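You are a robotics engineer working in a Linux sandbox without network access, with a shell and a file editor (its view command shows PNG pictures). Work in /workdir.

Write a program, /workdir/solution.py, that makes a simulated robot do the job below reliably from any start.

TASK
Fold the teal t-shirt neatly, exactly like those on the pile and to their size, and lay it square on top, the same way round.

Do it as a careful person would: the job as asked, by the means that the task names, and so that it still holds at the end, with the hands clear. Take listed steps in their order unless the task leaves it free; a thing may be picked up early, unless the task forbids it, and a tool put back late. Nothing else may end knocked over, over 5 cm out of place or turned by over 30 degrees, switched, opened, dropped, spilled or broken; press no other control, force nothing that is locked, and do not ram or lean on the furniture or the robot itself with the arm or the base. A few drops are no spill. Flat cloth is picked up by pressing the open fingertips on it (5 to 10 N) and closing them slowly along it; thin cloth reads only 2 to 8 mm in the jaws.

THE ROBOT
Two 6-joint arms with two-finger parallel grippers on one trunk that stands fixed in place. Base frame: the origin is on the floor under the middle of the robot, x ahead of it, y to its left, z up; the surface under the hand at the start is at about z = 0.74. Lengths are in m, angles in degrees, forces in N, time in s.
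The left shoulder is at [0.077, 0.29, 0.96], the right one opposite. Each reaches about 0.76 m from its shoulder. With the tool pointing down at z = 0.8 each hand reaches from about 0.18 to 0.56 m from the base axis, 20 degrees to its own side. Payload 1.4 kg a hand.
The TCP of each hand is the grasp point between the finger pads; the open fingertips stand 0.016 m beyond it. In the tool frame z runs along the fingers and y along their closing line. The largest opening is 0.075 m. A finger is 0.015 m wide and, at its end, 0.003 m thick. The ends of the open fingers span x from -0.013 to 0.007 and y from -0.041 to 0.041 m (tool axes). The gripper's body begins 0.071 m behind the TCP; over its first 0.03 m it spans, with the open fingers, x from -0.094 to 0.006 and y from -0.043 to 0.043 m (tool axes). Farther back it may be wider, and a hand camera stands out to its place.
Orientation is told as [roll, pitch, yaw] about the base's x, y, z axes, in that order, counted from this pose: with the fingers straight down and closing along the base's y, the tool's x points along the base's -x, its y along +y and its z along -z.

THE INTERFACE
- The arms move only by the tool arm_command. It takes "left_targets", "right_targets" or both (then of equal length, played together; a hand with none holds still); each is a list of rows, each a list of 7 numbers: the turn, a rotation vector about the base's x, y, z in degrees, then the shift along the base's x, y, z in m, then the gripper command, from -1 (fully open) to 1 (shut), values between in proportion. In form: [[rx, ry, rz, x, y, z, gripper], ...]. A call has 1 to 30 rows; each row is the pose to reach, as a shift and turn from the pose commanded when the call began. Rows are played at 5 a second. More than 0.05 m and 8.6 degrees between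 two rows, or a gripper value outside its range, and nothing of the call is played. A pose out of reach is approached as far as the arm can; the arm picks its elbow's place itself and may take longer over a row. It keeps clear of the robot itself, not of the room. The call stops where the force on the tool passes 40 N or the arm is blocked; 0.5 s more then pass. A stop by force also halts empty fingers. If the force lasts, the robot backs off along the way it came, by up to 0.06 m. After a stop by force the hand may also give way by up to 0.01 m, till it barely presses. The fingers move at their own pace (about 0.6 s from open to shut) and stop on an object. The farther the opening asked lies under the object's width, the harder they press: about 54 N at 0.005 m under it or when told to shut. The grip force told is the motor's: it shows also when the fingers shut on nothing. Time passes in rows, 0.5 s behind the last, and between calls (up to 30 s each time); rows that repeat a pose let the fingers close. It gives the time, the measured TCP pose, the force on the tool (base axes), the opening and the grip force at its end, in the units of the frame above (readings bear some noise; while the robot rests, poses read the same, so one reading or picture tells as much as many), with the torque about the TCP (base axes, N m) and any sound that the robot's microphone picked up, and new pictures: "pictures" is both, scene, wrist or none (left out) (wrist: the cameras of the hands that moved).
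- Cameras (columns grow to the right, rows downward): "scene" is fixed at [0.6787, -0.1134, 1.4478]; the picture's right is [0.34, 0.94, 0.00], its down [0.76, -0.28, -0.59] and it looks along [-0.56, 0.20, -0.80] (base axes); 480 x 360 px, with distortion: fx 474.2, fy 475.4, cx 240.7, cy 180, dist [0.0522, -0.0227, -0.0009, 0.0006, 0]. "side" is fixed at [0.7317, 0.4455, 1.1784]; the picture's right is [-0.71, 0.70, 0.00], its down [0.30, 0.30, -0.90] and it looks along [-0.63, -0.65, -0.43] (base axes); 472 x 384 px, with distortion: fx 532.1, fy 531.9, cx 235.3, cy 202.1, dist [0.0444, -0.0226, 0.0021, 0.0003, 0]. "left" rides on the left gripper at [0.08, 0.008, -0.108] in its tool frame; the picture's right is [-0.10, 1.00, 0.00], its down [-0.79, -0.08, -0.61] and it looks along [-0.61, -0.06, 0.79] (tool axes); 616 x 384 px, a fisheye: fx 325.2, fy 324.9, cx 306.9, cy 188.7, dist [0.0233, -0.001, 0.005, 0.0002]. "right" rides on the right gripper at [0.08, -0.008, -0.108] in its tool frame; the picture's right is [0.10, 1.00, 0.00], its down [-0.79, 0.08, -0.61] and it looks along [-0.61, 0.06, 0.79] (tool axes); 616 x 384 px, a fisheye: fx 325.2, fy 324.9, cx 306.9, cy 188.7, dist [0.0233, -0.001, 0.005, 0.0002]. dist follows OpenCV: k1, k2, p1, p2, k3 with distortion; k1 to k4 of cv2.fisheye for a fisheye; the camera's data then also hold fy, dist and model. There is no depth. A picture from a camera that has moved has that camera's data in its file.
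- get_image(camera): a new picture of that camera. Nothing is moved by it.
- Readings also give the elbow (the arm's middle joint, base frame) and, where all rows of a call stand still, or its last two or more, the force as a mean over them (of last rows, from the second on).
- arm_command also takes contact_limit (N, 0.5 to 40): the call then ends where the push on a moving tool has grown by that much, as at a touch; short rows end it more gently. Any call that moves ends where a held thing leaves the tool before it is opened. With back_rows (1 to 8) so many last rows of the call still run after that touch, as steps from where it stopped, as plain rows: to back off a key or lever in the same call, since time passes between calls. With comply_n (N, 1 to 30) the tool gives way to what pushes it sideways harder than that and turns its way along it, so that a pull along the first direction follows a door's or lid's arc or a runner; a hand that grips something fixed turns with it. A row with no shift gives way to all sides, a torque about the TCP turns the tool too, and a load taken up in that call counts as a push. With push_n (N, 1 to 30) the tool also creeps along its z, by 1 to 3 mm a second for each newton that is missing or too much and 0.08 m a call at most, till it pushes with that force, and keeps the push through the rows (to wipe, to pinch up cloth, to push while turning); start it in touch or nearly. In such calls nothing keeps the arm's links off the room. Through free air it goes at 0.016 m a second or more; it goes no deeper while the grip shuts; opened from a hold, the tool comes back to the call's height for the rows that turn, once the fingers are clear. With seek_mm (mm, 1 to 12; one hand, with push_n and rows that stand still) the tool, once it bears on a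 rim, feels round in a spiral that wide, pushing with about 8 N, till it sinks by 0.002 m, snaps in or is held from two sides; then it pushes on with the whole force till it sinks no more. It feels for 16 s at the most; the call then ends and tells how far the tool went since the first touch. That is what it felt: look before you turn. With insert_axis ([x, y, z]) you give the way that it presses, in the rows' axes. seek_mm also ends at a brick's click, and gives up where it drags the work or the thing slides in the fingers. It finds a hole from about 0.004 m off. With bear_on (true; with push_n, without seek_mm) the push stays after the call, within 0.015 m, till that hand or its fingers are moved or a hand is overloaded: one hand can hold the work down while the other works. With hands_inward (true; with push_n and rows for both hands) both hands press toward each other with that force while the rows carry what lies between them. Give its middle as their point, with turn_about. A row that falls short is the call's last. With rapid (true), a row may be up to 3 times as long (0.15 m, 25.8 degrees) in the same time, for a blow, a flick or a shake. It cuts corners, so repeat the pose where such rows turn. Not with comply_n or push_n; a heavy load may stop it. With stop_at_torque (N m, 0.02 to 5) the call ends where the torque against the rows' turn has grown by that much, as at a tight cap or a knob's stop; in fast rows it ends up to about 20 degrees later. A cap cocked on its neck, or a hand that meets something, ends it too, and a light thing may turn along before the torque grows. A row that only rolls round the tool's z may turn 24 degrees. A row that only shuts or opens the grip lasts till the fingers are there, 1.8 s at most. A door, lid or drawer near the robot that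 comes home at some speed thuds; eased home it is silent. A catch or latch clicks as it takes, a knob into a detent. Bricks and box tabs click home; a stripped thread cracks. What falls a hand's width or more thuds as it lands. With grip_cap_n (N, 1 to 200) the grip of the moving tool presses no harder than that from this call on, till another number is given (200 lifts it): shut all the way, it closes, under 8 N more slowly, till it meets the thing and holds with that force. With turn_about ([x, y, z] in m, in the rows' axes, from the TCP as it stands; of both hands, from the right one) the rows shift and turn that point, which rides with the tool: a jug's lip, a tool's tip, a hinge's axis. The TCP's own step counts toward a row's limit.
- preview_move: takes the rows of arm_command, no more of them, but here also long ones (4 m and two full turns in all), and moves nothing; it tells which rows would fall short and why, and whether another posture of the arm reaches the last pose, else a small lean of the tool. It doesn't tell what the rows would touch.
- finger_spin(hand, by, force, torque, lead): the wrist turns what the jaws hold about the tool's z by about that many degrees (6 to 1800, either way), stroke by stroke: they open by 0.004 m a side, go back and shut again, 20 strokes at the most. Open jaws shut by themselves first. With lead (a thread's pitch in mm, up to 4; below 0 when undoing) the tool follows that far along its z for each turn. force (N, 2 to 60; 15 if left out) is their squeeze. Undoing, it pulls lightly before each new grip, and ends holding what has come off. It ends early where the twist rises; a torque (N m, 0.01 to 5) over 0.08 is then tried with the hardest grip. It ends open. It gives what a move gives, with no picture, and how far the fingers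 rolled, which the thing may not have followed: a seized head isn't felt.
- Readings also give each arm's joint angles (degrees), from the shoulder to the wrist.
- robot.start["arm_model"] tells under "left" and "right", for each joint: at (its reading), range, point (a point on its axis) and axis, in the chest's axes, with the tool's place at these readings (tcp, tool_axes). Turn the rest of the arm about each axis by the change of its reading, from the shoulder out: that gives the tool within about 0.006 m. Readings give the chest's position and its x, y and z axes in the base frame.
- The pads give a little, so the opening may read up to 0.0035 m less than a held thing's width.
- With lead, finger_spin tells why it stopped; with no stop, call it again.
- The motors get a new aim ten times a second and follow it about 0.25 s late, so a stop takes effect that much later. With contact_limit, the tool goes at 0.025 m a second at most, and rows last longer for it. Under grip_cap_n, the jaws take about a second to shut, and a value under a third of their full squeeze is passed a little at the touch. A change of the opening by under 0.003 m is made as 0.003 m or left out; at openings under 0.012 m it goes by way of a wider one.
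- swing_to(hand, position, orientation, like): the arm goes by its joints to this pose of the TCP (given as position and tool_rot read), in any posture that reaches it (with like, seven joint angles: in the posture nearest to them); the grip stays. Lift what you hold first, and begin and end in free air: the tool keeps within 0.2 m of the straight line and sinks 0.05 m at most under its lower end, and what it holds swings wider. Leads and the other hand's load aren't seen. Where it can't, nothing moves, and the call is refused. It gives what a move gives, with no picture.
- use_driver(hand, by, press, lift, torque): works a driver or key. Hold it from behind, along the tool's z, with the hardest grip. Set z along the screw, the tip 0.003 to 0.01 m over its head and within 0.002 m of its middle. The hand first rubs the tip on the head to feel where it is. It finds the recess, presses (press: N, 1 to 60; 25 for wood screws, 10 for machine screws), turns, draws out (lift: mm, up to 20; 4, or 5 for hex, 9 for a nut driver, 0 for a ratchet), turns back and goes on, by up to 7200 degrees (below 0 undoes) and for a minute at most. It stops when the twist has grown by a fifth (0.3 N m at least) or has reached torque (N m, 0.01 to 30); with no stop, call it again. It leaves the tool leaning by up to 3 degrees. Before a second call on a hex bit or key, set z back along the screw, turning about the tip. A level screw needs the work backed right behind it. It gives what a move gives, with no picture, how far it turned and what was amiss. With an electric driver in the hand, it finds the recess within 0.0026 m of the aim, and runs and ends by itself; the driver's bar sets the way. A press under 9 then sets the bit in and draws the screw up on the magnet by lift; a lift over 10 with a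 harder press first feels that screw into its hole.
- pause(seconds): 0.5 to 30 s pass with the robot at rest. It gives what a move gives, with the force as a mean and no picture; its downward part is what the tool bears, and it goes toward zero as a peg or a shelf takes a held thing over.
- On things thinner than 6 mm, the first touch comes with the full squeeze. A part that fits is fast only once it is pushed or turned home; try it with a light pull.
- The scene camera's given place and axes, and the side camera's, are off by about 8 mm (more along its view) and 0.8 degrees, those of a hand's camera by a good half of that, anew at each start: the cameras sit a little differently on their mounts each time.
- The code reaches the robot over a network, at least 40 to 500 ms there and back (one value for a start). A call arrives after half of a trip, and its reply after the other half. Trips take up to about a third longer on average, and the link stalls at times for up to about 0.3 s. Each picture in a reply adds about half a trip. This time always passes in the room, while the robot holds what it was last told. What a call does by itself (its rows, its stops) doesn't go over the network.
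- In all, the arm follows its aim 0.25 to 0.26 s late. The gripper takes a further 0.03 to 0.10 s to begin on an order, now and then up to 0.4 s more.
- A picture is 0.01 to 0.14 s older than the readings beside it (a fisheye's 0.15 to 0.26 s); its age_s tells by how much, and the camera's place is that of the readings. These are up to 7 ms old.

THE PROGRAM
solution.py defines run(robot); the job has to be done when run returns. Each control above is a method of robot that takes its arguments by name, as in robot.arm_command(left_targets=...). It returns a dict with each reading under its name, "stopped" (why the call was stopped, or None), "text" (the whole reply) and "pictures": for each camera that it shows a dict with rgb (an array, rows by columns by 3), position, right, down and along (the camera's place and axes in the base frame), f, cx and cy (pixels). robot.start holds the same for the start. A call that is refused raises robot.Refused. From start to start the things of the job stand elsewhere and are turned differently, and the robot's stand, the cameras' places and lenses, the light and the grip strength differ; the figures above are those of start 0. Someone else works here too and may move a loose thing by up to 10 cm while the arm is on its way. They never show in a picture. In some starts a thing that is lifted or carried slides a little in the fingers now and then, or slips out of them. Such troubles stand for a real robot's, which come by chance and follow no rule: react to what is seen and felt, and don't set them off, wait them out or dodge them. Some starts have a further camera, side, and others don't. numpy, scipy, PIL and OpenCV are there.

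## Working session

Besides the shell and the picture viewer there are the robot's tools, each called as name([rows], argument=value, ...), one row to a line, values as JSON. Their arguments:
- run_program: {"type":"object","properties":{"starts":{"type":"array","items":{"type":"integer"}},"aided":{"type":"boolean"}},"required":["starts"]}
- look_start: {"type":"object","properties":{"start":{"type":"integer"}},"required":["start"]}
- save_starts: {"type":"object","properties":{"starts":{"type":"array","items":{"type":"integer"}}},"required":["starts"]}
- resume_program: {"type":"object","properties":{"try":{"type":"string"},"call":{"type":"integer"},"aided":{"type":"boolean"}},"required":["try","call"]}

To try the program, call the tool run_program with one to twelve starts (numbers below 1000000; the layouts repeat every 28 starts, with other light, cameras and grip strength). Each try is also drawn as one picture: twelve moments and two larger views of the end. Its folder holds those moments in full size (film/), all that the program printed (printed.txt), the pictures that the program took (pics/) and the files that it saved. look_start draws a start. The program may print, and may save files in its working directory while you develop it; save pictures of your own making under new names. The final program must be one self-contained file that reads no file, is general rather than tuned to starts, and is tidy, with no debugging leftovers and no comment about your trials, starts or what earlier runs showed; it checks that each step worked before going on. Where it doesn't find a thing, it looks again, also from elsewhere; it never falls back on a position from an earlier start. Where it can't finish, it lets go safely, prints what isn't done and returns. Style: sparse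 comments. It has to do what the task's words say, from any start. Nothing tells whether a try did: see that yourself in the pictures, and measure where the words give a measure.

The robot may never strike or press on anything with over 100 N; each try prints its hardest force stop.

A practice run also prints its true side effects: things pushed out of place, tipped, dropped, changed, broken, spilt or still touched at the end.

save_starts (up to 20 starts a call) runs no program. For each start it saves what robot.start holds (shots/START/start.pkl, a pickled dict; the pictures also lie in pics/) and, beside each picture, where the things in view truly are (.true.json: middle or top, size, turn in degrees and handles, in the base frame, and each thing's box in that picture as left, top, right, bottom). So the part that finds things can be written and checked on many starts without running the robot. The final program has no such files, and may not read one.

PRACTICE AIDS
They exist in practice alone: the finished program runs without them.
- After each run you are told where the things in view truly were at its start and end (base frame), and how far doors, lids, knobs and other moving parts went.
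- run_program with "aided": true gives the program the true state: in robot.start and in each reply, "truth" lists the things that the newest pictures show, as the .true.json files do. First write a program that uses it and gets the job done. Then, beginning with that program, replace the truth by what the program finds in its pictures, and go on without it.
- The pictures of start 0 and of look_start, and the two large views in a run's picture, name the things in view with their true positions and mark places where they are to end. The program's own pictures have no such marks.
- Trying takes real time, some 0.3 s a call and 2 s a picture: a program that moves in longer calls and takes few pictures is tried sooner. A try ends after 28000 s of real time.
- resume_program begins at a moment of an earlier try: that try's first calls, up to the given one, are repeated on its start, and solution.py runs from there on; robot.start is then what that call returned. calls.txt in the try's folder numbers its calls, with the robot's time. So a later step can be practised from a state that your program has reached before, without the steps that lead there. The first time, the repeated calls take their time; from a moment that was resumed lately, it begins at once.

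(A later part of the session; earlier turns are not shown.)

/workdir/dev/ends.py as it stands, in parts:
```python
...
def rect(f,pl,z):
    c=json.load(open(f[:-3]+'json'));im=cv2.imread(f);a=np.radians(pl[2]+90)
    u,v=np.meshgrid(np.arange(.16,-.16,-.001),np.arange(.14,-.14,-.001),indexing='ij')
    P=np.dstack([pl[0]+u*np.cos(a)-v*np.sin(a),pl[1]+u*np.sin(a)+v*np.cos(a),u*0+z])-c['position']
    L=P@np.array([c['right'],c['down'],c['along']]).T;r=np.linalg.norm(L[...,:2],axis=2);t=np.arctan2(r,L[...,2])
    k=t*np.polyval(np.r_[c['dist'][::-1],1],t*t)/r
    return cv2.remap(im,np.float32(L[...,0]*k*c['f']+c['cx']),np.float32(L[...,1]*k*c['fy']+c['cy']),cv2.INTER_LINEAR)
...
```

run_program(starts=[2016,2017,2018,2019,2020,2021,2022,2023,2024,2025,2026,2027])

```text
start 2016: the program ran to its end; ended at 300 s after 105 calls; force stops 0; side effects: none; picture: runs/051_start2016/film.png
truly, at the start (base frame, m): teal t-shirt middle [0.448, 0.027, 0.742], its own corners (two of the hem, then the upper outer ends) [[0.228, -0.154, 0.742], [0.206, 0.178, 0.742], [0.545, 0.287, 0.743], [0.58, -0.217, 0.743]], the middle of its top edge [0.65, 0.041, 0.742], 100% lying open; folded teal t-shirt middle [0.368, -0.428, 0.792], turned -64.0 degrees; folded teal t-shirt middle [0.378, -0.43, 0.771], turned -63.0 degrees; folded teal t-shirt middle [0.37, -0.428, 0.75], turned -66.0 degrees
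truly, at the end (base frame, m): teal t-shirt middle [0.363, -0.428, 0.816], its own corners (two of the hem, then the upper outer ends) [[0.439, -0.373, 0.816], [0.474, -0.403, 0.816], [0.38, -0.39, 0.822], [0.434, -0.434, 0.815]], the middle of its top edge [0.461, -0.381, 0.813], 27% lying open; folded teal t-shirt middle [0.368, -0.428, 0.792], turned -64.0 degrees; folded teal t-shirt middle [0.378, -0.43, 0.771], turned -63.0 degrees; folded teal t-shirt middle [0.37, -0.428, 0.75], turned -66.0 degrees
The t-shirt lies folded on the pile.

start 2017: the program ran to its end; ended at 313 s after 113 calls; force stops 0; side effects: none; picture: runs/051_start2017/film.png
truly, at the start (base frame, m): teal t-shirt middle [0.503, 0.077, 0.742], its own corners (two of the hem, then the upper outer ends) [[0.309, -0.132, 0.742], [0.243, 0.195, 0.742], [0.566, 0.347, 0.743], [0.665, -0.148, 0.743]], the middle of its top edge [0.702, 0.117, 0.742], 100% lying open; folded teal t-shirt middle [0.385, -0.306, 0.792], turned -118.0 degrees; folded teal t-shirt middle [0.391, -0.308, 0.771], turned -117.0 degrees; folded teal t-shirt middle [0.388, -0.301, 0.75], turned -119.0 degrees
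truly, at the end (base frame, m): teal t-shirt middle [0.379, -0.304, 0.814], its own corners (two of the hem, then the upper outer ends) [[0.475, -0.34, 0.815], [0.465, -0.367, 0.817], [0.423, -0.293, 0.815], [0.398, -0.369, 0.815]], the middle of its top edge [0.469, -0.364, 0.819], 27% lying open; folded teal t-shirt middle [0.385, -0.306, 0.792], turned -118.0 degrees; folded teal t-shirt middle [0.391, -0.308, 0.771], turned -117.0 degrees; folded teal t-shirt middle [0.388, -0.301, 0.75], turned -119.0 degrees
The t-shirt lies folded on the pile.

start 2018: the program ran to its end; ended at 298 s after 105 calls; force stops 0; side effects: none; picture: runs/051_start2018/film.png
truly, at the start (base frame, m): teal t-shirt middle [0.555, 0.153, 0.742], its own corners (two of the hem, then the upper outer ends) [[0.351, -0.046, 0.742], [0.301, 0.283, 0.742], [0.631, 0.419, 0.743], [0.706, -0.08, 0.743]], the middle of its top edge [0.756, 0.183, 0.742], 100% lying open; folded teal t-shirt middle [0.562, -0.273, 0.792], turned -106.0 degrees; folded teal t-shirt middle [0.571, -0.281, 0.771], turned -105.0 degrees; folded teal t-shirt middle [0.566, -0.273, 0.75], turned -107.0 degrees
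truly, at the end (base frame, m): teal t-shirt middle [0.551, -0.276, 0.816], its own corners (two of the hem, then the upper outer ends) [[0.671, -0.292, 0.811], [0.631, -0.317, 0.815], [0.58, -0.274, 0.82], [0.567, -0.338, 0.81]], the middle of its top edge [0.65, -0.304, 0.806], 25% lying open; folded teal t-shirt middle [0.562, -0.273, 0.792], turned -106.0 degrees; folded teal t-shirt middle [0.57, -0.281, 0.771], turned -104.0 degrees; folded teal t-shirt middle [0.566, -0.273, 0.75], turned -107.0 degrees
The t-shirt lies folded on the pile.

start 2019: the program ran to its end; ended at 306 s after 106 calls; force stops 0; side effects: none; picture: runs/051_start2019/film.png
truly, at the start (base frame, m): teal t-shirt middle [0.432, 0.071, 0.742], its own corners (two of the hem, then the upper outer ends) [[0.187, -0.075, 0.742], [0.215, 0.257, 0.742], [0.568, 0.313, 0.743], [0.525, -0.19, 0.743]], the middle of its top edge [0.634, 0.054, 0.742], 100% lying open; folded teal t-shirt middle [0.345, -0.4, 0.792], turned -115.0 degrees; folded teal t-shirt middle [0.351, -0.403, 0.771], turned -114.0 degrees; folded teal t-shirt middle [0.348, -0.394, 0.75], turned -117.0 degrees
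truly, at the end (base frame, m): teal t-shirt middle [0.342, -0.393, 0.816], its own corners (two of the hem, then the upper outer ends) [[0.44, -0.383, 0.811], [0.432, -0.471, 0.814], [0.418, -0.398, 0.828], [0.377, -0.456, 0.814]], the middle of its top edge [0.439, -0.445, 0.814], 27% lying open; folded teal t-shirt middle [0.345, -0.4, 0.792], turned -115.0 degrees; folded teal t-shirt middle [0.351, -0.403, 0.771], turned -114.0 degrees; folded teal t-shirt middle [0.348, -0.394, 0.75], turned -117.0 degrees
The t-shirt lies folded on the pile.

start 2020: the program ran to its end; ended at 304 s after 112 calls; force stops 0; side effects: none; picture: runs/051_start2020/film.png
truly, at the start (base frame, m): teal t-shirt middle [0.507, 0.106, 0.742], its own corners (two of the hem, then the upper outer ends) [[0.258, -0.033, 0.742], [0.296, 0.298, 0.742], [0.65, 0.344, 0.743], [0.592, -0.158, 0.743]], the middle of its top edge [0.709, 0.083, 0.742], 100% lying open; folded teal t-shirt middle [0.398, -0.348, 0.792], turned -78.0 degrees; folded teal t-shirt middle [0.41, -0.343, 0.771], turned -77.0 degrees; folded teal t-shirt middle [0.403, -0.338, 0.75], turned -79.0 degrees
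truly, at the end (base frame, m): teal t-shirt middle [0.397, -0.349, 0.815], its own corners (two of the hem, then the upper outer ends) [[0.465, -0.282, 0.81], [0.492, -0.362, 0.811], [0.46, -0.315, 0.809], [0.463, -0.343, 0.818]], the middle of its top edge [0.514, -0.329, 0.802], 29% lying open; folded teal t-shirt middle [0.398, -0.348, 0.792], turned -78.0 degrees; folded teal t-shirt middle [0.41, -0.343, 0.771], turned -77.0 degrees; folded teal t-shirt middle [0.403, -0.338, 0.75], turned -79.0 degrees
The t-shirt lies folded on the pile.

start 2021: the program ran to its end; ended at 340 s after 112 calls; force stops 0; side effects: none; picture: runs/051_start2021/film.png
truly, at the start (base frame, m): teal t-shirt middle [0.485, 0.113, 0.742], its own corners (two of the hem, then the upper outer ends) [[0.255, -0.055, 0.742], [0.252, 0.278, 0.742], [0.597, 0.366, 0.743], [0.602, -0.138, 0.743]], the middle of its top edge [0.688, 0.115, 0.742], 100% lying open; folded teal t-shirt middle [0.334, -0.321, 0.792], turned -74.0 degrees; folded teal t-shirt middle [0.346, -0.319, 0.771], turned -72.0 degrees; folded teal t-shirt middle [0.338, -0.313, 0.75], turned -75.0 degrees
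truly, at the end (base frame, m): teal t-shirt middle [0.315, -0.32, 0.816], its own corners (two of the hem, then the upper outer ends) [[0.391, -0.281, 0.808], [0.391, -0.289, 0.807], [0.347, -0.28, 0.826], [0.385, -0.353, 0.815]], the middle of its top edge [0.423, -0.294, 0.804], 27% lying open; folded teal t-shirt middle [0.334, -0.321, 0.792], turned -74.0 degrees; folded teal t-shirt middle [0.346, -0.319, 0.771], turned -72.0 degrees; folded teal t-shirt middle [0.338, -0.313, 0.75], turned -75.0 degrees
The t-shirt lies folded on the pile.

start 2022: the program ran to its end; ended at 288 s after 103 calls; force stops 0; side effects: none; picture: runs/051_start2022/film.png
truly, at the start (base frame, m): teal t-shirt middle [0.513, -0.094, 0.742], its own corners (two of the hem, then the upper outer ends) [[0.283, -0.263, 0.742], [0.28, 0.07, 0.742], [0.625, 0.16, 0.743], [0.631, -0.345, 0.743]], the middle of its top edge [0.716, -0.092, 0.742], 100% lying open; folded teal t-shirt middle [0.525, -0.467, 0.792], turned -84.0 degrees; folded teal t-shirt middle [0.538, -0.463, 0.771], turned -83.0 degrees; folded teal t-shirt middle [0.531, -0.46, 0.75], turned -86.0 degrees
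truly, at the end (base frame, m): teal t-shirt middle [0.515, -0.463, 0.814], its own corners (two of the hem, then the upper outer ends) [[0.609, -0.452, 0.819], [0.634, -0.475, 0.813], [0.551, -0.423, 0.815], [0.567, -0.512, 0.812]], the middle of its top edge [0.622, -0.456, 0.823], 26% lying open; folded teal t-shirt middle [0.525, -0.467, 0.792], turned -84.0 degrees; folded teal t-shirt middle [0.538, -0.463, 0.771], turned -83.0 degrees; folded teal t-shirt middle [0.531, -0.46, 0.75], turned -86.0 degrees
The t-shirt lies folded on the pile.

start 2023: the program ran to its end; ended at 331 s after 106 calls; force stops 0; side effects: none; picture: runs/051_start2023/film.png
truly, at the start (base frame, m): teal t-shirt middle [0.464, 0.093, 0.742], its own corners (two of the hem, then the upper outer ends) [[0.279, -0.124, 0.742], [0.199, 0.199, 0.742], [0.515, 0.366, 0.743], [0.636, -0.124, 0.743]], the middle of its top edge [0.661, 0.142, 0.742], 100% lying open; folded teal t-shirt middle [0.432, -0.331, 0.792], turned -116.0 degrees; folded teal t-shirt middle [0.438, -0.334, 0.771], turned -115.0 degrees; folded teal t-shirt middle [0.435, -0.325, 0.75], turned -117.0 degrees
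truly, at the end (base frame, m): teal t-shirt middle [0.426, -0.32, 0.814], its own corners (two of the hem, then the upper outer ends) [[0.506, -0.359, 0.818], [0.506, -0.375, 0.816], [0.479, -0.323, 0.817], [0.441, -0.389, 0.812]], the middle of its top edge [0.519, -0.372, 0.807], 26% lying open; folded teal t-shirt middle [0.431, -0.331, 0.792], turned -116.0 degrees; folded teal t-shirt middle [0.438, -0.334, 0.771], turned -115.0 degrees; folded teal t-shirt middle [0.435, -0.325, 0.75], turned -117.0 degrees
The t-shirt lies folded on the pile.

start 2024: the program ran to its end; ended at 316 s after 106 calls; force stops 0; side effects: none; picture: runs/051_start2024/film.png
truly, at the start (base frame, m): teal t-shirt middle [0.537, 0.097, 0.742], its own corners (two of the hem, then the upper outer ends) [[0.326, -0.095, 0.742], [0.288, 0.236, 0.742], [0.623, 0.36, 0.743], [0.68, -0.141, 0.743]], the middle of its top edge [0.739, 0.119, 0.742], 100% lying open; folded teal t-shirt middle [0.505, -0.304, 0.792], turned -99.0 degrees; folded teal t-shirt middle [0.514, -0.313, 0.771], turned -97.0 degrees; folded teal t-shirt middle [0.509, -0.308, 0.75], turned -100.0 degrees
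truly, at the end (base frame, m): teal t-shirt middle [0.498, -0.303, 0.815], its own corners (two of the hem, then the upper outer ends) [[0.592, -0.31, 0.812], [0.588, -0.328, 0.804], [0.565, -0.295, 0.818], [0.535, -0.358, 0.816]], the middle of its top edge [0.608, -0.312, 0.809], 27% lying open; folded teal t-shirt middle [0.505, -0.304, 0.792], turned -99.0 degrees; folded teal t-shirt middle [0.514, -0.313, 0.771], turned -97.0 degrees; folded teal t-shirt middle [0.509, -0.308, 0.75], turned -100.0 degrees
The t-shirt lies folded on the pile.

start 2025: the program ran to its end; ended at 320 s after 105 calls; force stops 0; side effects: none; picture: runs/051_start2025/film.png
truly, at the start (base frame, m): teal t-shirt middle [0.464, 0.131, 0.742], its own corners (two of the hem, then the upper outer ends) [[0.25, -0.057, 0.742], [0.218, 0.275, 0.742], [0.554, 0.394, 0.743], [0.603, -0.109, 0.743]], the middle of its top edge [0.666, 0.151, 0.742], 100% lying open; folded teal t-shirt middle [0.523, -0.334, 0.792], turned -98.0 degrees; folded teal t-shirt middle [0.533, -0.343, 0.771], turned -97.0 degrees; folded teal t-shirt middle [0.527, -0.338, 0.75], turned -100.0 degrees
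truly, at the end (base frame, m): teal t-shirt middle [0.513, -0.326, 0.814], its own corners (two of the hem, then the upper outer ends) [[0.609, -0.32, 0.81], [0.623, -0.371, 0.813], [0.565, -0.315, 0.823], [0.55, -0.39, 0.81]], the middle of its top edge [0.615, -0.342, 0.816], 25% lying open; folded teal t-shirt middle [0.523, -0.334, 0.792], turned -98.0 degrees; folded teal t-shirt middle [0.533, -0.343, 0.771], turned -97.0 degrees; folded teal t-shirt middle [0.527, -0.338, 0.75], turned -100.0 degrees
The t-shirt lies folded on the pile.

start 2026: the program ran to its end; ended at 274 s after 99 calls; force stops 0; side effects: none; picture: runs/051_start2026/film.png
truly, at the start (base frame, m): teal t-shirt middle [0.484, 0.074, 0.742], its own corners (two of the hem, then the upper outer ends) [[0.213, -0.015, 0.742], [0.313, 0.302, 0.742], [0.669, 0.28, 0.743], [0.517, -0.201, 0.743]], the middle of its top edge [0.677, 0.013, 0.742], 100% lying open; folded teal t-shirt middle [0.34, -0.431, 0.792], turned -76.0 degrees; folded teal t-shirt middle [0.351, -0.427, 0.771], turned -75.0 degrees; folded teal t-shirt middle [0.344, -0.422, 0.75], turned -77.0 degrees
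truly, at the end (base frame, m): teal t-shirt middle [0.322, -0.425, 0.815], its own corners (two of the hem, then the upper outer ends) [[0.399, -0.377, 0.808], [0.441, -0.442, 0.807], [0.348, -0.372, 0.817], [0.385, -0.462, 0.811]], the middle of its top edge [0.426, -0.395, 0.809], 26% lying open; folded teal t-shirt middle [0.34, -0.431, 0.792], turned -76.0 degrees; folded teal t-shirt middle [0.351, -0.427, 0.771], turned -75.0 degrees; folded teal t-shirt middle [0.344, -0.422, 0.75], turned -77.0 degrees
The t-shirt lies folded on the pile.

start 2027: the program ran to its end; ended at 313 s after 105 calls; force stops 0; side effects: none; picture: runs/051_start2027/film.png
truly, at the start (base frame, m): teal t-shirt middle [0.457, 0.139, 0.742], its own corners (two of the hem, then the upper outer ends) [[0.275, -0.081, 0.742], [0.191, 0.241, 0.742], [0.504, 0.412, 0.743], [0.632, -0.076, 0.743]], the middle of its top edge [0.653, 0.19, 0.742], 100% lying open; folded teal t-shirt middle [0.4, -0.312, 0.792], turned -107.0 degrees; folded teal t-shirt middle [0.408, -0.32, 0.771], turned -106.0 degrees; folded teal t-shirt middle [0.404, -0.311, 0.75], turned -108.0 degrees
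truly, at the end (base frame, m): teal t-shirt middle [0.402, -0.309, 0.817], its own corners (two of the hem, then the upper outer ends) [[0.499, -0.333, 0.82], [0.498, -0.37, 0.813], [0.448, -0.289, 0.825], [0.432, -0.372, 0.819]], the middle of its top edge [0.504, -0.349, 0.816], 25% lying open; folded teal t-shirt middle [0.4, -0.312, 0.792], turned -107.0 degrees; folded teal t-shirt middle [0.408, -0.32, 0.771], turned -106.0 degrees; folded teal t-shirt middle [0.404, -0.311, 0.75], turned -108.0 degrees
The t-shirt lies folded on the pile.
```

```bash
cd /workdir/dev; cp ../solution.py old/final_051.py; cat un.py; python3 un.py <<'EOF'
2016 363 -428 461 -381 368 -428 -64
2017 379 -304 469 -364 385 -306 -118
2018 551 -276 650 -304 562 -273 -106
2019 342 -393 439 -445 345 -400 -115
2020 397 -349 514 -329 398 -348 -78
2021 315 -320 423 -294 334 -321 -74
2022 515 -463 622 -456 525 -467 -84
2023 426 -320 519 -372 431 -331 -116
2024 498 -303 608 -312 505 -304 -99
2025 513 -326 615 -342 523 -334 -98
2026 322 -425 426 -395 340 -431 -76
2027 402 -309 504 -349 400 -312 -107
EOF
cat ends.py; python3 ends.py 051
```

```text
import sys,numpy as np
for l in sys.stdin:
    a=[float(x) for x in l.split()]
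    if not a: continue
    n,m,k,p,y=int(a[0]),np.array(a[1:3]),np.array(a[3:5]),np.array(a[5:7]),np.radians(a[7]+90)
    R=np.array([[np.cos(y),np.sin(y)],[-np.sin(y),np.cos(y)]]);m,k=R@(m-p),R@(k-p)
    print(n,'middle',m.round(),'neck',k.round(),'heading %.0f'%np.degrees(np.arctan2(*(k-m)[::-1])))
2016 middle [-4.  2.] neck [104.   1.] heading -0
2017 middle [-6. -1.] neck [101. -12.] heading -6
2018 middle [-10.  -6.] neck [93. -6.] heading 0
2019 middle [-6.  5.] neck [104.  -1.] heading -3
2020 middle [-1. -1.] neck [117.  -6.] heading -2
2021 middle [-18.   6.] neck [93.  1.] heading -2
2022 middle [-10.   5.] neck [98.  1.] heading -2
2023 middle [-9.  8.] neck [97.  2.] heading -3
2024 middle [-7. -0.] neck [103.   8.] heading 4
2025 middle [-11.   7.] neck [92.  5.] heading -1
2026 middle [-16.  10.] neck [92. 14.] heading 2
2027 middle [1. 3.] neck [110.  -5.] heading -4
import sys,glob,json,re,os,cv2,numpy as np
R=sys.argv[1];PL={int(a):(float(b),float(c),float(d)) for a,b,c,d in re.findall(r'(\d+)\(([^,]+),([^,]+),([^)]+)\)',open('piles.txt').read())}
def rect(f,pl,z):
    c=json.load(open(f[:-3]+'json'));im=cv2.imread(f);a=np.radians(pl[2]+90)
    u,v=np.meshgrid(np.arange(.16,-.16,-.001),np.arange(.14,-.14,-.001),indexing='ij')
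    P=np.dstack([pl[0]+u*np.cos(a)-v*np.sin(a),pl[1]+u*np.sin(a)+v*np.cos(a),u*0+z])-c['position']
    L=P@np.array([c['right'],c['down'],c['along']]).T;r=np.linalg.norm(L[...,:2],axis=2);t=np.arctan2(r,L[...,2])
    k=t*np.polyval(np.r_[c['dist'][::-1],1],t*t)/r
    return cv2.remap(im,np.float32(L[...,0]*k*c['f']+c['cx']),np.float32(L[...,1]*k*c['fy']+c['cy']),cv2.INTER_LINEAR)
def outline(im):
    b,g,r=np.moveaxis(cv2.GaussianBlur(im.astype(np.float32),(0,0),1),2,0);m=np.uint8((g-r>.16*(g+r)+3)&(g>.85*b))
    m=cv2.morphologyEx(m,cv2.MORPH_OPEN,np.ones((3,3)))
    return cv2.convexHull(max(cv2.findContours(m,cv2.RETR_EXTERNAL,cv2.CHAIN_APPROX_NONE)[0],key=cv2.contourArea))
ims=[]
for d in sorted(glob.glob(f'/workdir/runs/{R}_start*'),key=lambda d:int(d.split('start')[1])):
    n=int(d.split('start')[1]);pl=PL[n%28];F=sorted(glob.glob(d+'/pics/*_right.png'));row=[]
    for b,a in((F[-5],F[-2]),(F[-4],F[-1])):
        A=rect(a,pl,.813);cv2.polylines(A,[outline(rect(b,pl,.793))],True,(0,0,255),1);row.append(A)
    im=np.hstack(row);cv2.putText(im,str(n),(3,18),0,.7,(0,0,255),2);ims.append(im)
while len(ims)%4: ims.append(ims[0]*0)
cv2.imwrite('/tmp/g.png',np.vstack([np.hstack(ims[i:i+4]) for i in range(0,len(ims),4)]))
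```

View /tmp/g.png

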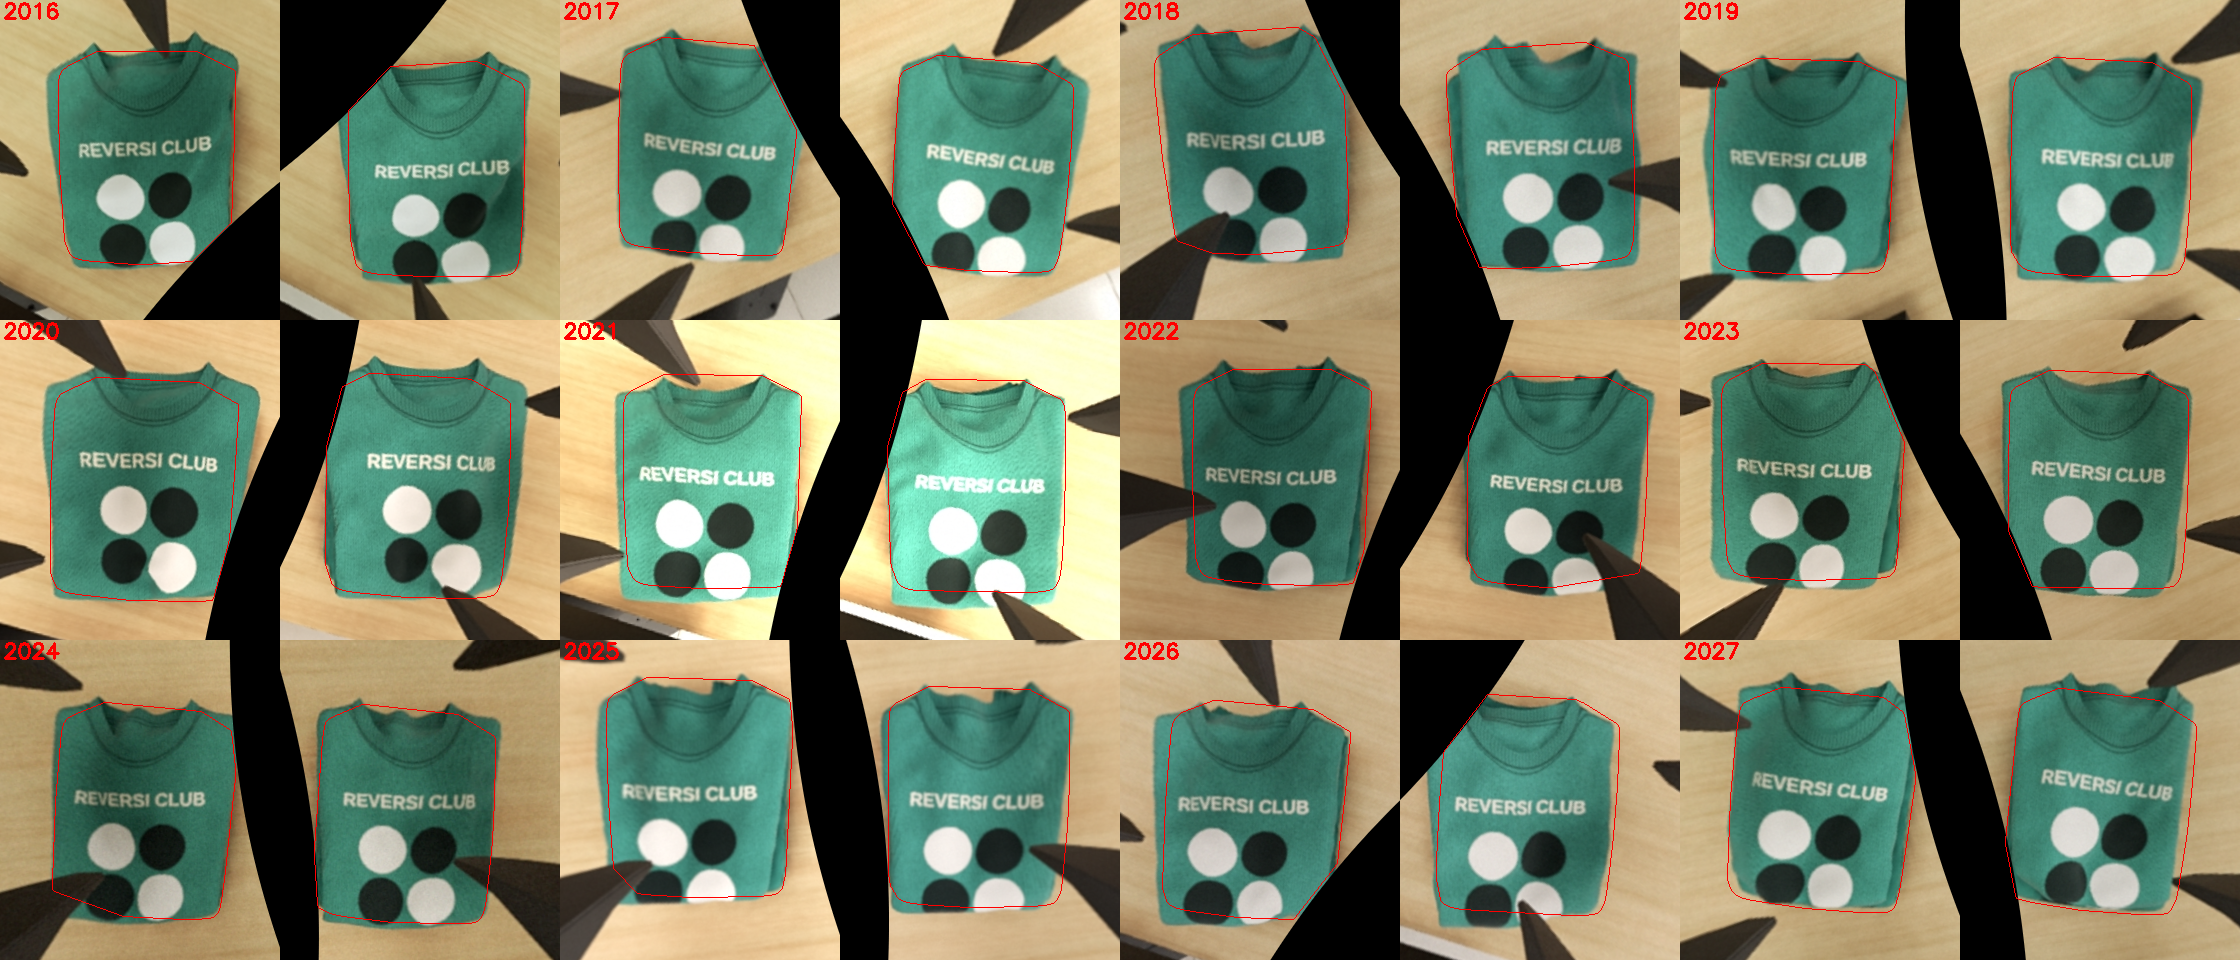

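```bash
cd /workdir/dev; cat > meas.py <<'EOF'
import sys,glob,numpy as np,cv2
src=open('ends.py').read();exec(src[:src.index('ims=[]')])
def mask(im):
    b,g,r=np.moveaxis(cv2.GaussianBlur(im.astype(np.float32),(0,0),1),2,0);m=np.uint8((g-r>.16*(g+r)+3)&(g>.85*b))
    m=cv2.morphologyEx(m,cv2.MORPH_OPEN,np.ones((3,3)))
    c=max(cv2.findContours(m,cv2.RETR_EXTERNAL,cv2.CHAIN_APPROX_NONE)[0],key=cv2.contourArea)[:,0]
    out=cv2.dilate(np.uint8(im.max(2)==0),np.ones((7,7)))
    e=[]
    for ax,s in((1,-1),(1,1),(0,-1),(0,1)):
        k=(s*c[:,ax]).argmax();e.append(s*c[k,ax])
    return np.array(e,float)
print('start  overhang over the pile: collar fold left right | size diff: length width (mm)')
for d in sorted(glob.glob(f'/workdir/runs/{R}_start*'),key=lambda d:int(d.split('start')[1])):
    n=int(d.split('start')[1]);pl=PL[n%28];F=sorted(glob.glob(d+'/pics/*_right.png'))
    D=np.array([mask(rect(a,pl,.813))-mask(rect(b,pl,.793)) for b,a in((F[-5],F[-2]),(F[-4],F[-1]))]);m=D.mean(0)
    print(n,m.round(),'|',round(m[0]+m[1]),round(m[2]+m[3]),'  views',D[0],D[1])
EOF
python3 meas.py 051
```

```text
start  overhang over the pile: collar fold left right | size diff: length width (mm)
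2016 [12.  4. 10.  2.] | 16 12   views [16.  3. 10.  1.] [7. 6. 9. 4.]
2017 [ 6.  2. -1. 10.] | 9 9   views [ 5.  3. -1.  7.] [ 8.  2. -1. 13.]
2018 [ 2.  4. -4.  2.] | 6 -2   views [ 0.  6. -6. -1.] [ 4.  2. -2.  5.]
2019 [ 2.  4.  4. 10.] | 6 14   views [ 3.  5.  8. 11.] [1. 4. 1. 9.]
2020 [13. -2.  4. 17.] | 12 20   views [11. -2.  6. 19.] [15. -1.  1. 15.]
2021 [-2. 14.  4. -2.] | 12 2   views [-3. 13.  6. -2.] [-2. 15.  3. -2.]
2022 [6. 6. 8. 0.] | 12 8   views [ 9.  4. 11. -4.] [3. 7. 4. 4.]
2023 [ 0.  7.  6. -1.] | 8 6   views [ 1.  7.  8. -3.] [0. 7. 5. 1.]
2024 [ 2.  4. -0.  2.] | 6 2   views [ 2.  3. -1.  2.] [2. 4. 0. 3.]
2025 [ 0.  4.  6. -1.] | 4 5   views [ 0.  3.  7. -3.] [1. 4. 5. 1.]
2026 [-4.  8.  8. -6.] | 3 2   views [-5.  5.  7. -4.] [-4. 10.  8. -8.]
2027 [12. -6. -2. -2.] | 6 -4   views [12. -7. -3.  0.] [13. -5. -1. -5.]
```

run_program(starts=[2028,2029,2030,2031,2032,2033,2034,2035,2036,2037,2038,2039])

```text
start 2028: the program ran to its end; ended at 299 s after 98 calls; force stops 0; side effects: none; picture: runs/052_start2028/film.png
truly, at the start (base frame, m): teal t-shirt middle [0.48, -0.055, 0.742], its own corners (two of the hem, then the upper outer ends) [[0.252, -0.227, 0.742], [0.245, 0.106, 0.742], [0.589, 0.2, 0.743], [0.601, -0.305, 0.742]], the middle of its top edge [0.683, -0.051, 0.742], 100% lying open; folded teal t-shirt middle [0.416, -0.481, 0.792], turned -84.0 degrees; folded teal t-shirt middle [0.428, -0.476, 0.771], turned -83.0 degrees; folded teal t-shirt middle [0.422, -0.473, 0.75], turned -85.0 degrees
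truly, at the end (base frame, m): teal t-shirt middle [0.409, -0.479, 0.815], its own corners (two of the hem, then the upper outer ends) [[0.507, -0.449, 0.817], [0.502, -0.469, 0.813], [0.447, -0.447, 0.816], [0.455, -0.522, 0.812]], the middle of its top edge [0.519, -0.473, 0.818], 26% lying open; folded teal t-shirt middle [0.414, -0.481, 0.792], turned -84.0 degrees; folded teal t-shirt middle [0.427, -0.476, 0.771], turned -82.0 degrees; folded teal t-shirt middle [0.421, -0.473, 0.75], turned -85.0 degrees
The t-shirt lies folded on the pile.

start 2029: the program ran to its end; ended at 321 s after 111 calls; force stops 0; side effects: none; picture: runs/052_start2029/film.png
truly, at the start (base frame, m): teal t-shirt middle [0.474, 0.005, 0.742], its own corners (two of the hem, then the upper outer ends) [[0.231, -0.144, 0.742], [0.255, 0.188, 0.742], [0.607, 0.249, 0.743], [0.57, -0.255, 0.743]], the middle of its top edge [0.676, -0.009, 0.742], 100% lying open; folded teal t-shirt middle [0.479, -0.452, 0.792], turned -64.0 degrees; folded teal t-shirt middle [0.489, -0.453, 0.771], turned -63.0 degrees; folded teal t-shirt middle [0.481, -0.451, 0.75], turned -65.0 degrees
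truly, at the end (base frame, m): teal t-shirt middle [0.472, -0.453, 0.815], its own corners (two of the hem, then the upper outer ends) [[0.541, -0.395, 0.808], [0.579, -0.412, 0.815], [0.495, -0.417, 0.819], [0.543, -0.483, 0.811]], the middle of its top edge [0.571, -0.406, 0.819], 26% lying open; folded teal t-shirt middle [0.479, -0.452, 0.792], turned -64.0 degrees; folded teal t-shirt middle [0.489, -0.453, 0.771], turned -63.0 degrees; folded teal t-shirt middle [0.481, -0.451, 0.75], turned -65.0 degrees
The t-shirt lies folded on the pile.

start 2030: the program ran to its end; ended at 324 s after 98 calls; force stops 0; side effects: none; picture: runs/052_start2030/film.png
truly, at the start (base frame, m): teal t-shirt middle [0.477, -0.042, 0.742], its own corners (two of the hem, then the upper outer ends) [[0.26, -0.227, 0.742], [0.232, 0.105, 0.742], [0.571, 0.219, 0.743], [0.613, -0.284, 0.743]], the middle of its top edge [0.679, -0.025, 0.742], 100% lying open; folded teal t-shirt middle [0.459, -0.471, 0.792], turned -96.0 degrees; folded teal t-shirt middle [0.469, -0.478, 0.771], turned -95.0 degrees; folded teal t-shirt middle [0.463, -0.474, 0.75], turned -98.0 degrees
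truly, at the end (base frame, m): teal t-shirt middle [0.449, -0.467, 0.814], its own corners (two of the hem, then the upper outer ends) [[0.549, -0.449, 0.813], [0.541, -0.472, 0.814], [0.495, -0.453, 0.823], [0.493, -0.522, 0.811]], the middle of its top edge [0.553, -0.479, 0.804], 27% lying open; folded teal t-shirt middle [0.459, -0.471, 0.792], turned -96.0 degrees; folded teal t-shirt middle [0.469, -0.478, 0.771], turned -95.0 degrees; folded teal t-shirt middle [0.463, -0.474, 0.75], turned -98.0 degrees
The t-shirt lies folded on the pile.

start 2031: the program ran to its end; ended at 276 s after 98 calls; force stops 0; side effects: none; picture: runs/052_start2031/film.png
truly, at the start (base frame, m): teal t-shirt middle [0.476, 0.077, 0.742], its own corners (two of the hem, then the upper outer ends) [[0.213, -0.033, 0.742], [0.288, 0.292, 0.742], [0.645, 0.297, 0.743], [0.531, -0.194, 0.743]], the middle of its top edge [0.674, 0.032, 0.742], 100% lying open; folded teal t-shirt middle [0.399, -0.346, 0.792], turned -87.0 degrees; folded teal t-shirt middle [0.412, -0.344, 0.771], turned -86.0 degrees; folded teal t-shirt middle [0.406, -0.341, 0.75], turned -88.0 degrees
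truly, at the end (base frame, m): teal t-shirt middle [0.389, -0.341, 0.814], its own corners (two of the hem, then the upper outer ends) [[0.492, -0.336, 0.816], [0.508, -0.361, 0.82], [0.426, -0.323, 0.816], [0.436, -0.393, 0.812]], the middle of its top edge [0.494, -0.335, 0.819], 25% lying open; folded teal t-shirt middle [0.399, -0.346, 0.792], turned -87.0 degrees; folded teal t-shirt middle [0.412, -0.344, 0.771], turned -86.0 degrees; folded teal t-shirt middle [0.406, -0.341, 0.75], turned -88.0 degrees
The t-shirt lies folded on the pile.

start 2032: the program ran to its end; ended at 304 s after 104 calls; force stops 0; side effects: none; picture: runs/052_start2032/film.png
truly, at the start (base frame, m): teal t-shirt middle [0.574, 0.123, 0.742], its own corners (two of the hem, then the upper outer ends) [[0.373, -0.08, 0.742], [0.318, 0.249, 0.742], [0.646, 0.391, 0.743], [0.729, -0.107, 0.743]], the middle of its top edge [0.774, 0.156, 0.742], 100% lying open; folded teal t-shirt middle [0.559, -0.318, 0.792], turned -67.0 degrees
truly, at the end (base frame, m): teal t-shirt middle [0.544, -0.319, 0.815], its own corners (two of the hem, then the upper outer ends) [[0.609, -0.276, 0.806], [0.618, -0.309, 0.804], [0.6, -0.26, 0.823], [0.605, -0.32, 0.813]], the middle of its top edge [0.657, -0.282, 0.804], 29% lying open; folded teal t-shirt middle [0.559, -0.318, 0.792], turned -67.0 degrees; folded teal t-shirt middle [0.569, -0.32, 0.771], turned -66.0 degrees; folded teal t-shirt middle [0.562, -0.315, 0.75], turned -68.0 degrees
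The t-shirt lies folded on the pile.

start 2033: the program ran to its end; ended at 330 s after 111 calls; force stops 0; side effects: none; picture: runs/052_start2033/film.png
truly, at the start (base frame, m): teal t-shirt middle [0.448, 0.002, 0.742], its own corners (two of the hem, then the upper outer ends) [[0.203, -0.143, 0.742], [0.232, 0.189, 0.742], [0.585, 0.243, 0.743], [0.54, -0.259, 0.743]], the middle of its top edge [0.65, -0.016, 0.742], 100% lying open; folded teal t-shirt middle [0.407, -0.444, 0.792], turned -76.0 degrees; folded teal t-shirt middle [0.419, -0.44, 0.771], turned -75.0 degrees; folded teal t-shirt middle [0.412, -0.434, 0.75], turned -77.0 degrees
truly, at the end (base frame, m): teal t-shirt middle [0.396, -0.449, 0.816], its own corners (two of the hem, then the upper outer ends) [[0.487, -0.407, 0.808], [0.485, -0.42, 0.805], [0.418, -0.381, 0.821], [0.466, -0.491, 0.804]], the middle of its top edge [0.504, -0.436, 0.809], 24% lying open; folded teal t-shirt middle [0.407, -0.444, 0.792], turned -76.0 degrees; folded teal t-shirt middle [0.419, -0.44, 0.771], turned -75.0 degrees; folded teal t-shirt middle [0.412, -0.434, 0.75], turned -77.0 degrees
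The t-shirt lies folded on the pile.

start 2034: the program ran to its end; ended at 275 s after 98 calls; force stops 0; side effects: none; picture: runs/052_start2034/film.png
truly, at the start (base frame, m): teal t-shirt middle [0.487, 0.001, 0.742], its own corners (two of the hem, then the upper outer ends) [[0.307, -0.22, 0.742], [0.22, 0.101, 0.742], [0.532, 0.275, 0.743], [0.664, -0.212, 0.743]], the middle of its top edge [0.683, 0.055, 0.742], 100% lying open; folded teal t-shirt middle [0.435, -0.43, 0.792], turned -65.0 degrees; folded teal t-shirt middle [0.445, -0.432, 0.771], turned -64.0 degrees; folded teal t-shirt middle [0.437, -0.429, 0.75], turned -67.0 degrees
truly, at the end (base frame, m): teal t-shirt middle [0.426, -0.433, 0.815], its own corners (two of the hem, then the upper outer ends) [[0.517, -0.368, 0.812], [0.521, -0.383, 0.816], [0.449, -0.381, 0.823], [0.486, -0.467, 0.812]], the middle of its top edge [0.527, -0.403, 0.822], 26% lying open; folded teal t-shirt middle [0.435, -0.43, 0.792], turned -65.0 degrees; folded teal t-shirt middle [0.445, -0.432, 0.771], turned -64.0 degrees; folded teal t-shirt middle [0.437, -0.429, 0.75], turned -67.0 degrees
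The t-shirt lies folded on the pile.

start 2035: the program ran to its end; ended at 308 s after 105 calls; force stops 0; side effects: none; picture: runs/052_start2035/film.png
truly, at the start (base frame, m): teal t-shirt middle [0.486, -0.007, 0.742], its own corners (two of the hem, then the upper outer ends) [[0.239, -0.149, 0.742], [0.273, 0.182, 0.742], [0.626, 0.233, 0.743], [0.575, -0.27, 0.743]], the middle of its top edge [0.688, -0.027, 0.742], 100% lying open; folded teal t-shirt middle [0.295, -0.397, 0.792], turned -90.0 degrees; folded teal t-shirt middle [0.308, -0.398, 0.771], turned -89.0 degrees; folded teal t-shirt middle [0.3, -0.395, 0.75], turned -91.0 degrees
truly, at the end (base frame, m): teal t-shirt middle [0.28, -0.395, 0.815], its own corners (two of the hem, then the upper outer ends) [[0.38, -0.381, 0.806], [0.392, -0.41, 0.818], [0.321, -0.356, 0.817], [0.324, -0.452, 0.817]], the middle of its top edge [0.386, -0.386, 0.821], 25% lying open; folded teal t-shirt middle [0.295, -0.397, 0.792], turned -90.0 degrees; folded teal t-shirt middle [0.308, -0.398, 0.771], turned -89.0 degrees; folded teal t-shirt middle [0.3, -0.395, 0.75], turned -91.0 degrees
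The t-shirt lies folded on the pile.

start 2036: the program ran to its end; ended at 308 s after 105 calls; force stops 0; side effects: none; picture: runs/052_start2036/film.png
truly, at the start (base frame, m): teal t-shirt middle [0.458, 0.11, 0.742], its own corners (two of the hem, then the upper outer ends) [[0.201, -0.013, 0.742], [0.259, 0.314, 0.742], [0.615, 0.338, 0.743], [0.527, -0.159, 0.743]], the middle of its top edge [0.658, 0.074, 0.742], 100% lying open; folded teal t-shirt middle [0.356, -0.314, 0.792], turned -99.0 degrees; folded teal t-shirt middle [0.366, -0.323, 0.771], turned -98.0 degrees; folded teal t-shirt middle [0.36, -0.318, 0.75], turned -100.0 degrees
truly, at the end (base frame, m): teal t-shirt middle [0.342, -0.306, 0.814], its own corners (two of the hem, then the upper outer ends) [[0.454, -0.301, 0.811], [0.423, -0.375, 0.807], [0.394, -0.287, 0.816], [0.398, -0.345, 0.813]], the middle of its top edge [0.448, -0.324, 0.806], 27% lying open; folded teal t-shirt middle [0.356, -0.313, 0.792], turned -99.0 degrees; folded teal t-shirt middle [0.366, -0.323, 0.771], turned -98.0 degrees; folded teal t-shirt middle [0.36, -0.318, 0.75], turned -100.0 degrees
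The t-shirt lies folded on the pile.

start 2037: the program ran to its end; ended at 288 s after 104 calls; force stops 0; side effects: none; picture: runs/052_start2037/film.png
truly, at the start (base frame, m): teal t-shirt middle [0.516, 0.046, 0.742], its own corners (two of the hem, then the upper outer ends) [[0.282, -0.117, 0.742], [0.287, 0.215, 0.742], [0.635, 0.296, 0.743], [0.627, -0.208, 0.743]], the middle of its top edge [0.719, 0.043, 0.742], 100% lying open; folded teal t-shirt middle [0.482, -0.425, 0.792], turned -104.0 degrees; folded teal t-shirt middle [0.491, -0.435, 0.771], turned -103.0 degrees; folded teal t-shirt middle [0.486, -0.427, 0.75], turned -105.0 degrees
truly, at the end (base frame, m): teal t-shirt middle [0.484, -0.418, 0.814], its own corners (two of the hem, then the upper outer ends) [[0.58, -0.424, 0.815], [0.591, -0.466, 0.811], [0.546, -0.385, 0.816], [0.533, -0.473, 0.814]], the middle of its top edge [0.585, -0.45, 0.814], 26% lying open; folded teal t-shirt middle [0.482, -0.425, 0.792], turned -104.0 degrees; folded teal t-shirt middle [0.491, -0.435, 0.771], turned -103.0 degrees; folded teal t-shirt middle [0.486, -0.427, 0.75], turned -105.0 degrees
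The t-shirt lies folded on the pile.

start 2038: the program ran to its end; ended at 295 s after 105 calls; force stops 0; side effects: none; picture: runs/052_start2038/film.png
truly, at the start (base frame, m): teal t-shirt middle [0.519, 0.052, 0.742], its own corners (two of the hem, then the upper outer ends) [[0.304, -0.134, 0.742], [0.274, 0.197, 0.742], [0.609, 0.314, 0.743], [0.656, -0.188, 0.743]], the middle of its top edge [0.721, 0.071, 0.742], 100% lying open; folded teal t-shirt middle [0.488, -0.308, 0.792], turned -85.0 degrees; folded teal t-shirt middle [0.5, -0.304, 0.771], turned -84.0 degrees; folded teal t-shirt middle [0.494, -0.301, 0.75], turned -87.0 degrees
truly, at the end (base frame, m): teal t-shirt middle [0.485, -0.309, 0.814], its own corners (two of the hem, then the upper outer ends) [[0.579, -0.293, 0.819], [0.6, -0.312, 0.816], [0.517, -0.292, 0.816], [0.526, -0.362, 0.811]], the middle of its top edge [0.591, -0.306, 0.82], 26% lying open; folded teal t-shirt middle [0.488, -0.308, 0.792], turned -85.0 degrees; folded teal t-shirt middle [0.5, -0.304, 0.771], turned -84.0 degrees; folded teal t-shirt middle [0.494, -0.301, 0.75], turned -87.0 degrees
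The t-shirt lies folded on the pile.

start 2039: the program ran to its end; ended at 347 s after 112 calls; force stops 0; side effects: none; picture: runs/052_start2039/film.png
truly, at the start (base frame, m): teal t-shirt middle [0.537, 0.06, 0.742], its own corners (two of the hem, then the upper outer ends) [[0.266, -0.029, 0.742], [0.367, 0.289, 0.742], [0.723, 0.266, 0.743], [0.57, -0.215, 0.743]], the middle of its top edge [0.73, -0.001, 0.742], 100% lying open; folded teal t-shirt middle [0.377, -0.344, 0.792], turned -91.0 degrees; folded teal t-shirt middle [0.388, -0.347, 0.771], turned -90.0 degrees; folded teal t-shirt middle [0.381, -0.343, 0.75], turned -93.0 degrees
truly, at the end (base frame, m): teal t-shirt middle [0.35, -0.344, 0.817], its own corners (two of the hem, then the upper outer ends) [[0.433, -0.339, 0.806], [0.44, -0.376, 0.804], [0.379, -0.318, 0.822], [0.4, -0.394, 0.816]], the middle of its top edge [0.452, -0.353, 0.804], 25% lying open; folded teal t-shirt middle [0.377, -0.344, 0.792], turned -91.0 degrees; folded teal t-shirt middle [0.388, -0.347, 0.771], turned -90.0 degrees; folded teal t-shirt middle [0.381, -0.343, 0.75], turned -93.0 degrees
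The t-shirt lies folded on the pile.
```

```bash
cd /workdir/dev; python3 un.py <<'EOF'
2028 409 -479 519 -473 414 -481 -84
2029 472 -453 571 -406 479 -452 -64
2030 449 -467 553 -479 459 -471 -96
2031 389 -341 494 -335 399 -346 -87
2032 544 -319 657 -282 559 -318 -67
2033 396 -449 504 -436 407 -444 -76
2034 426 -433 527 -403 435 -430 -65
2035 280 -395 386 -386 295 -397 -90
2036 342 -306 448 -324 356 -313 -99
2037 484 -418 585 -450 482 -425 -104
2038 485 -309 591 -306 488 -308 -85
2039 350 -344 452 -353 377 -344 -91
EOF
python3 meas.py 052; python3 ends.py 052
```

```text
2028 middle [-5.  3.] neck [105.  -3.] heading -3
2029 middle [-7.  2.] neck [103.   1.] heading -1
2030 middle [-10.   3.] neck [94.  2.] heading -1
2031 middle [-10.   6.] neck [95.  6.] heading 0
2032 middle [-14.   5.] neck [104.  -5.] heading -5
2033 middle [-12.  -2.] neck [ 96. -16.] heading -7
2034 middle [-9.  1.] neck [ 95. -14.] heading -8
2035 middle [-15.   2.] neck [91. 11.] heading 5
2036 middle [-15.   5.] neck [93.  4.] heading -1
2037 middle [0. 7.] neck [106.   1.] heading -4
2038 middle [-3. -1.] neck [103.  -7.] heading -3
2039 middle [-27.  -0.] neck [75. -8.] heading -4
start  overhang over the pile: collar fold left right | size diff: length width (mm)
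2028 [ 8. -2.  4. -0.] | 6 4   views [11. -3.  7. -2.] [5. 0. 2. 1.]
2029 [ 9.  1.  0. -4.] | 10 -4   views [11.  2.  1. -5.] [ 7.  0. -1. -4.]
2030 [ 4.  5.  6. -0.] | 9 6   views [ 5.  4. 10. -2.] [3. 6. 2. 1.]
2031 [ 5.  8.  4. -4.] | 13 0   views [ 6.  8. 11. -2.] [ 4.  8. -3. -7.]
2032 [ 9. 14.  8.  8.] | 24 16   views [ 8. 13. 11.  8.] [10. 16.  5.  9.]
2033 [-2.  3. -4.  2.] | 1 -3   views [-1.  3. -8.  1.] [-3.  3. -1.  2.]
2034 [-2.  4.  0.  3.] | 1 3   views [-1.  3.  1.  3.] [-4.  4. -1.  3.]
2035 [-0. 12.  2. -2.] | 11 0   views [ 1. 11.  3. -2.] [-2. 12.  2. -3.]
2036 [-0. 12. 14.  2.] | 12 16   views [-2. 13. 12.  0.] [ 1. 11. 16.  5.]
2037 [12. -0. 13.  2.] | 11 15   views [12.  0. 17.  0.] [11. -1.  9.  4.]
2038 [ 8. -3.  1.  8.] | 6 10   views [ 9. -4.  2.  7.] [ 8. -2.  0. 10.]
2039 [-8. 22. -2.  4.] | 14 1   views [-7. 22. -3.  3.] [-8. 21. -2.  4.]
```

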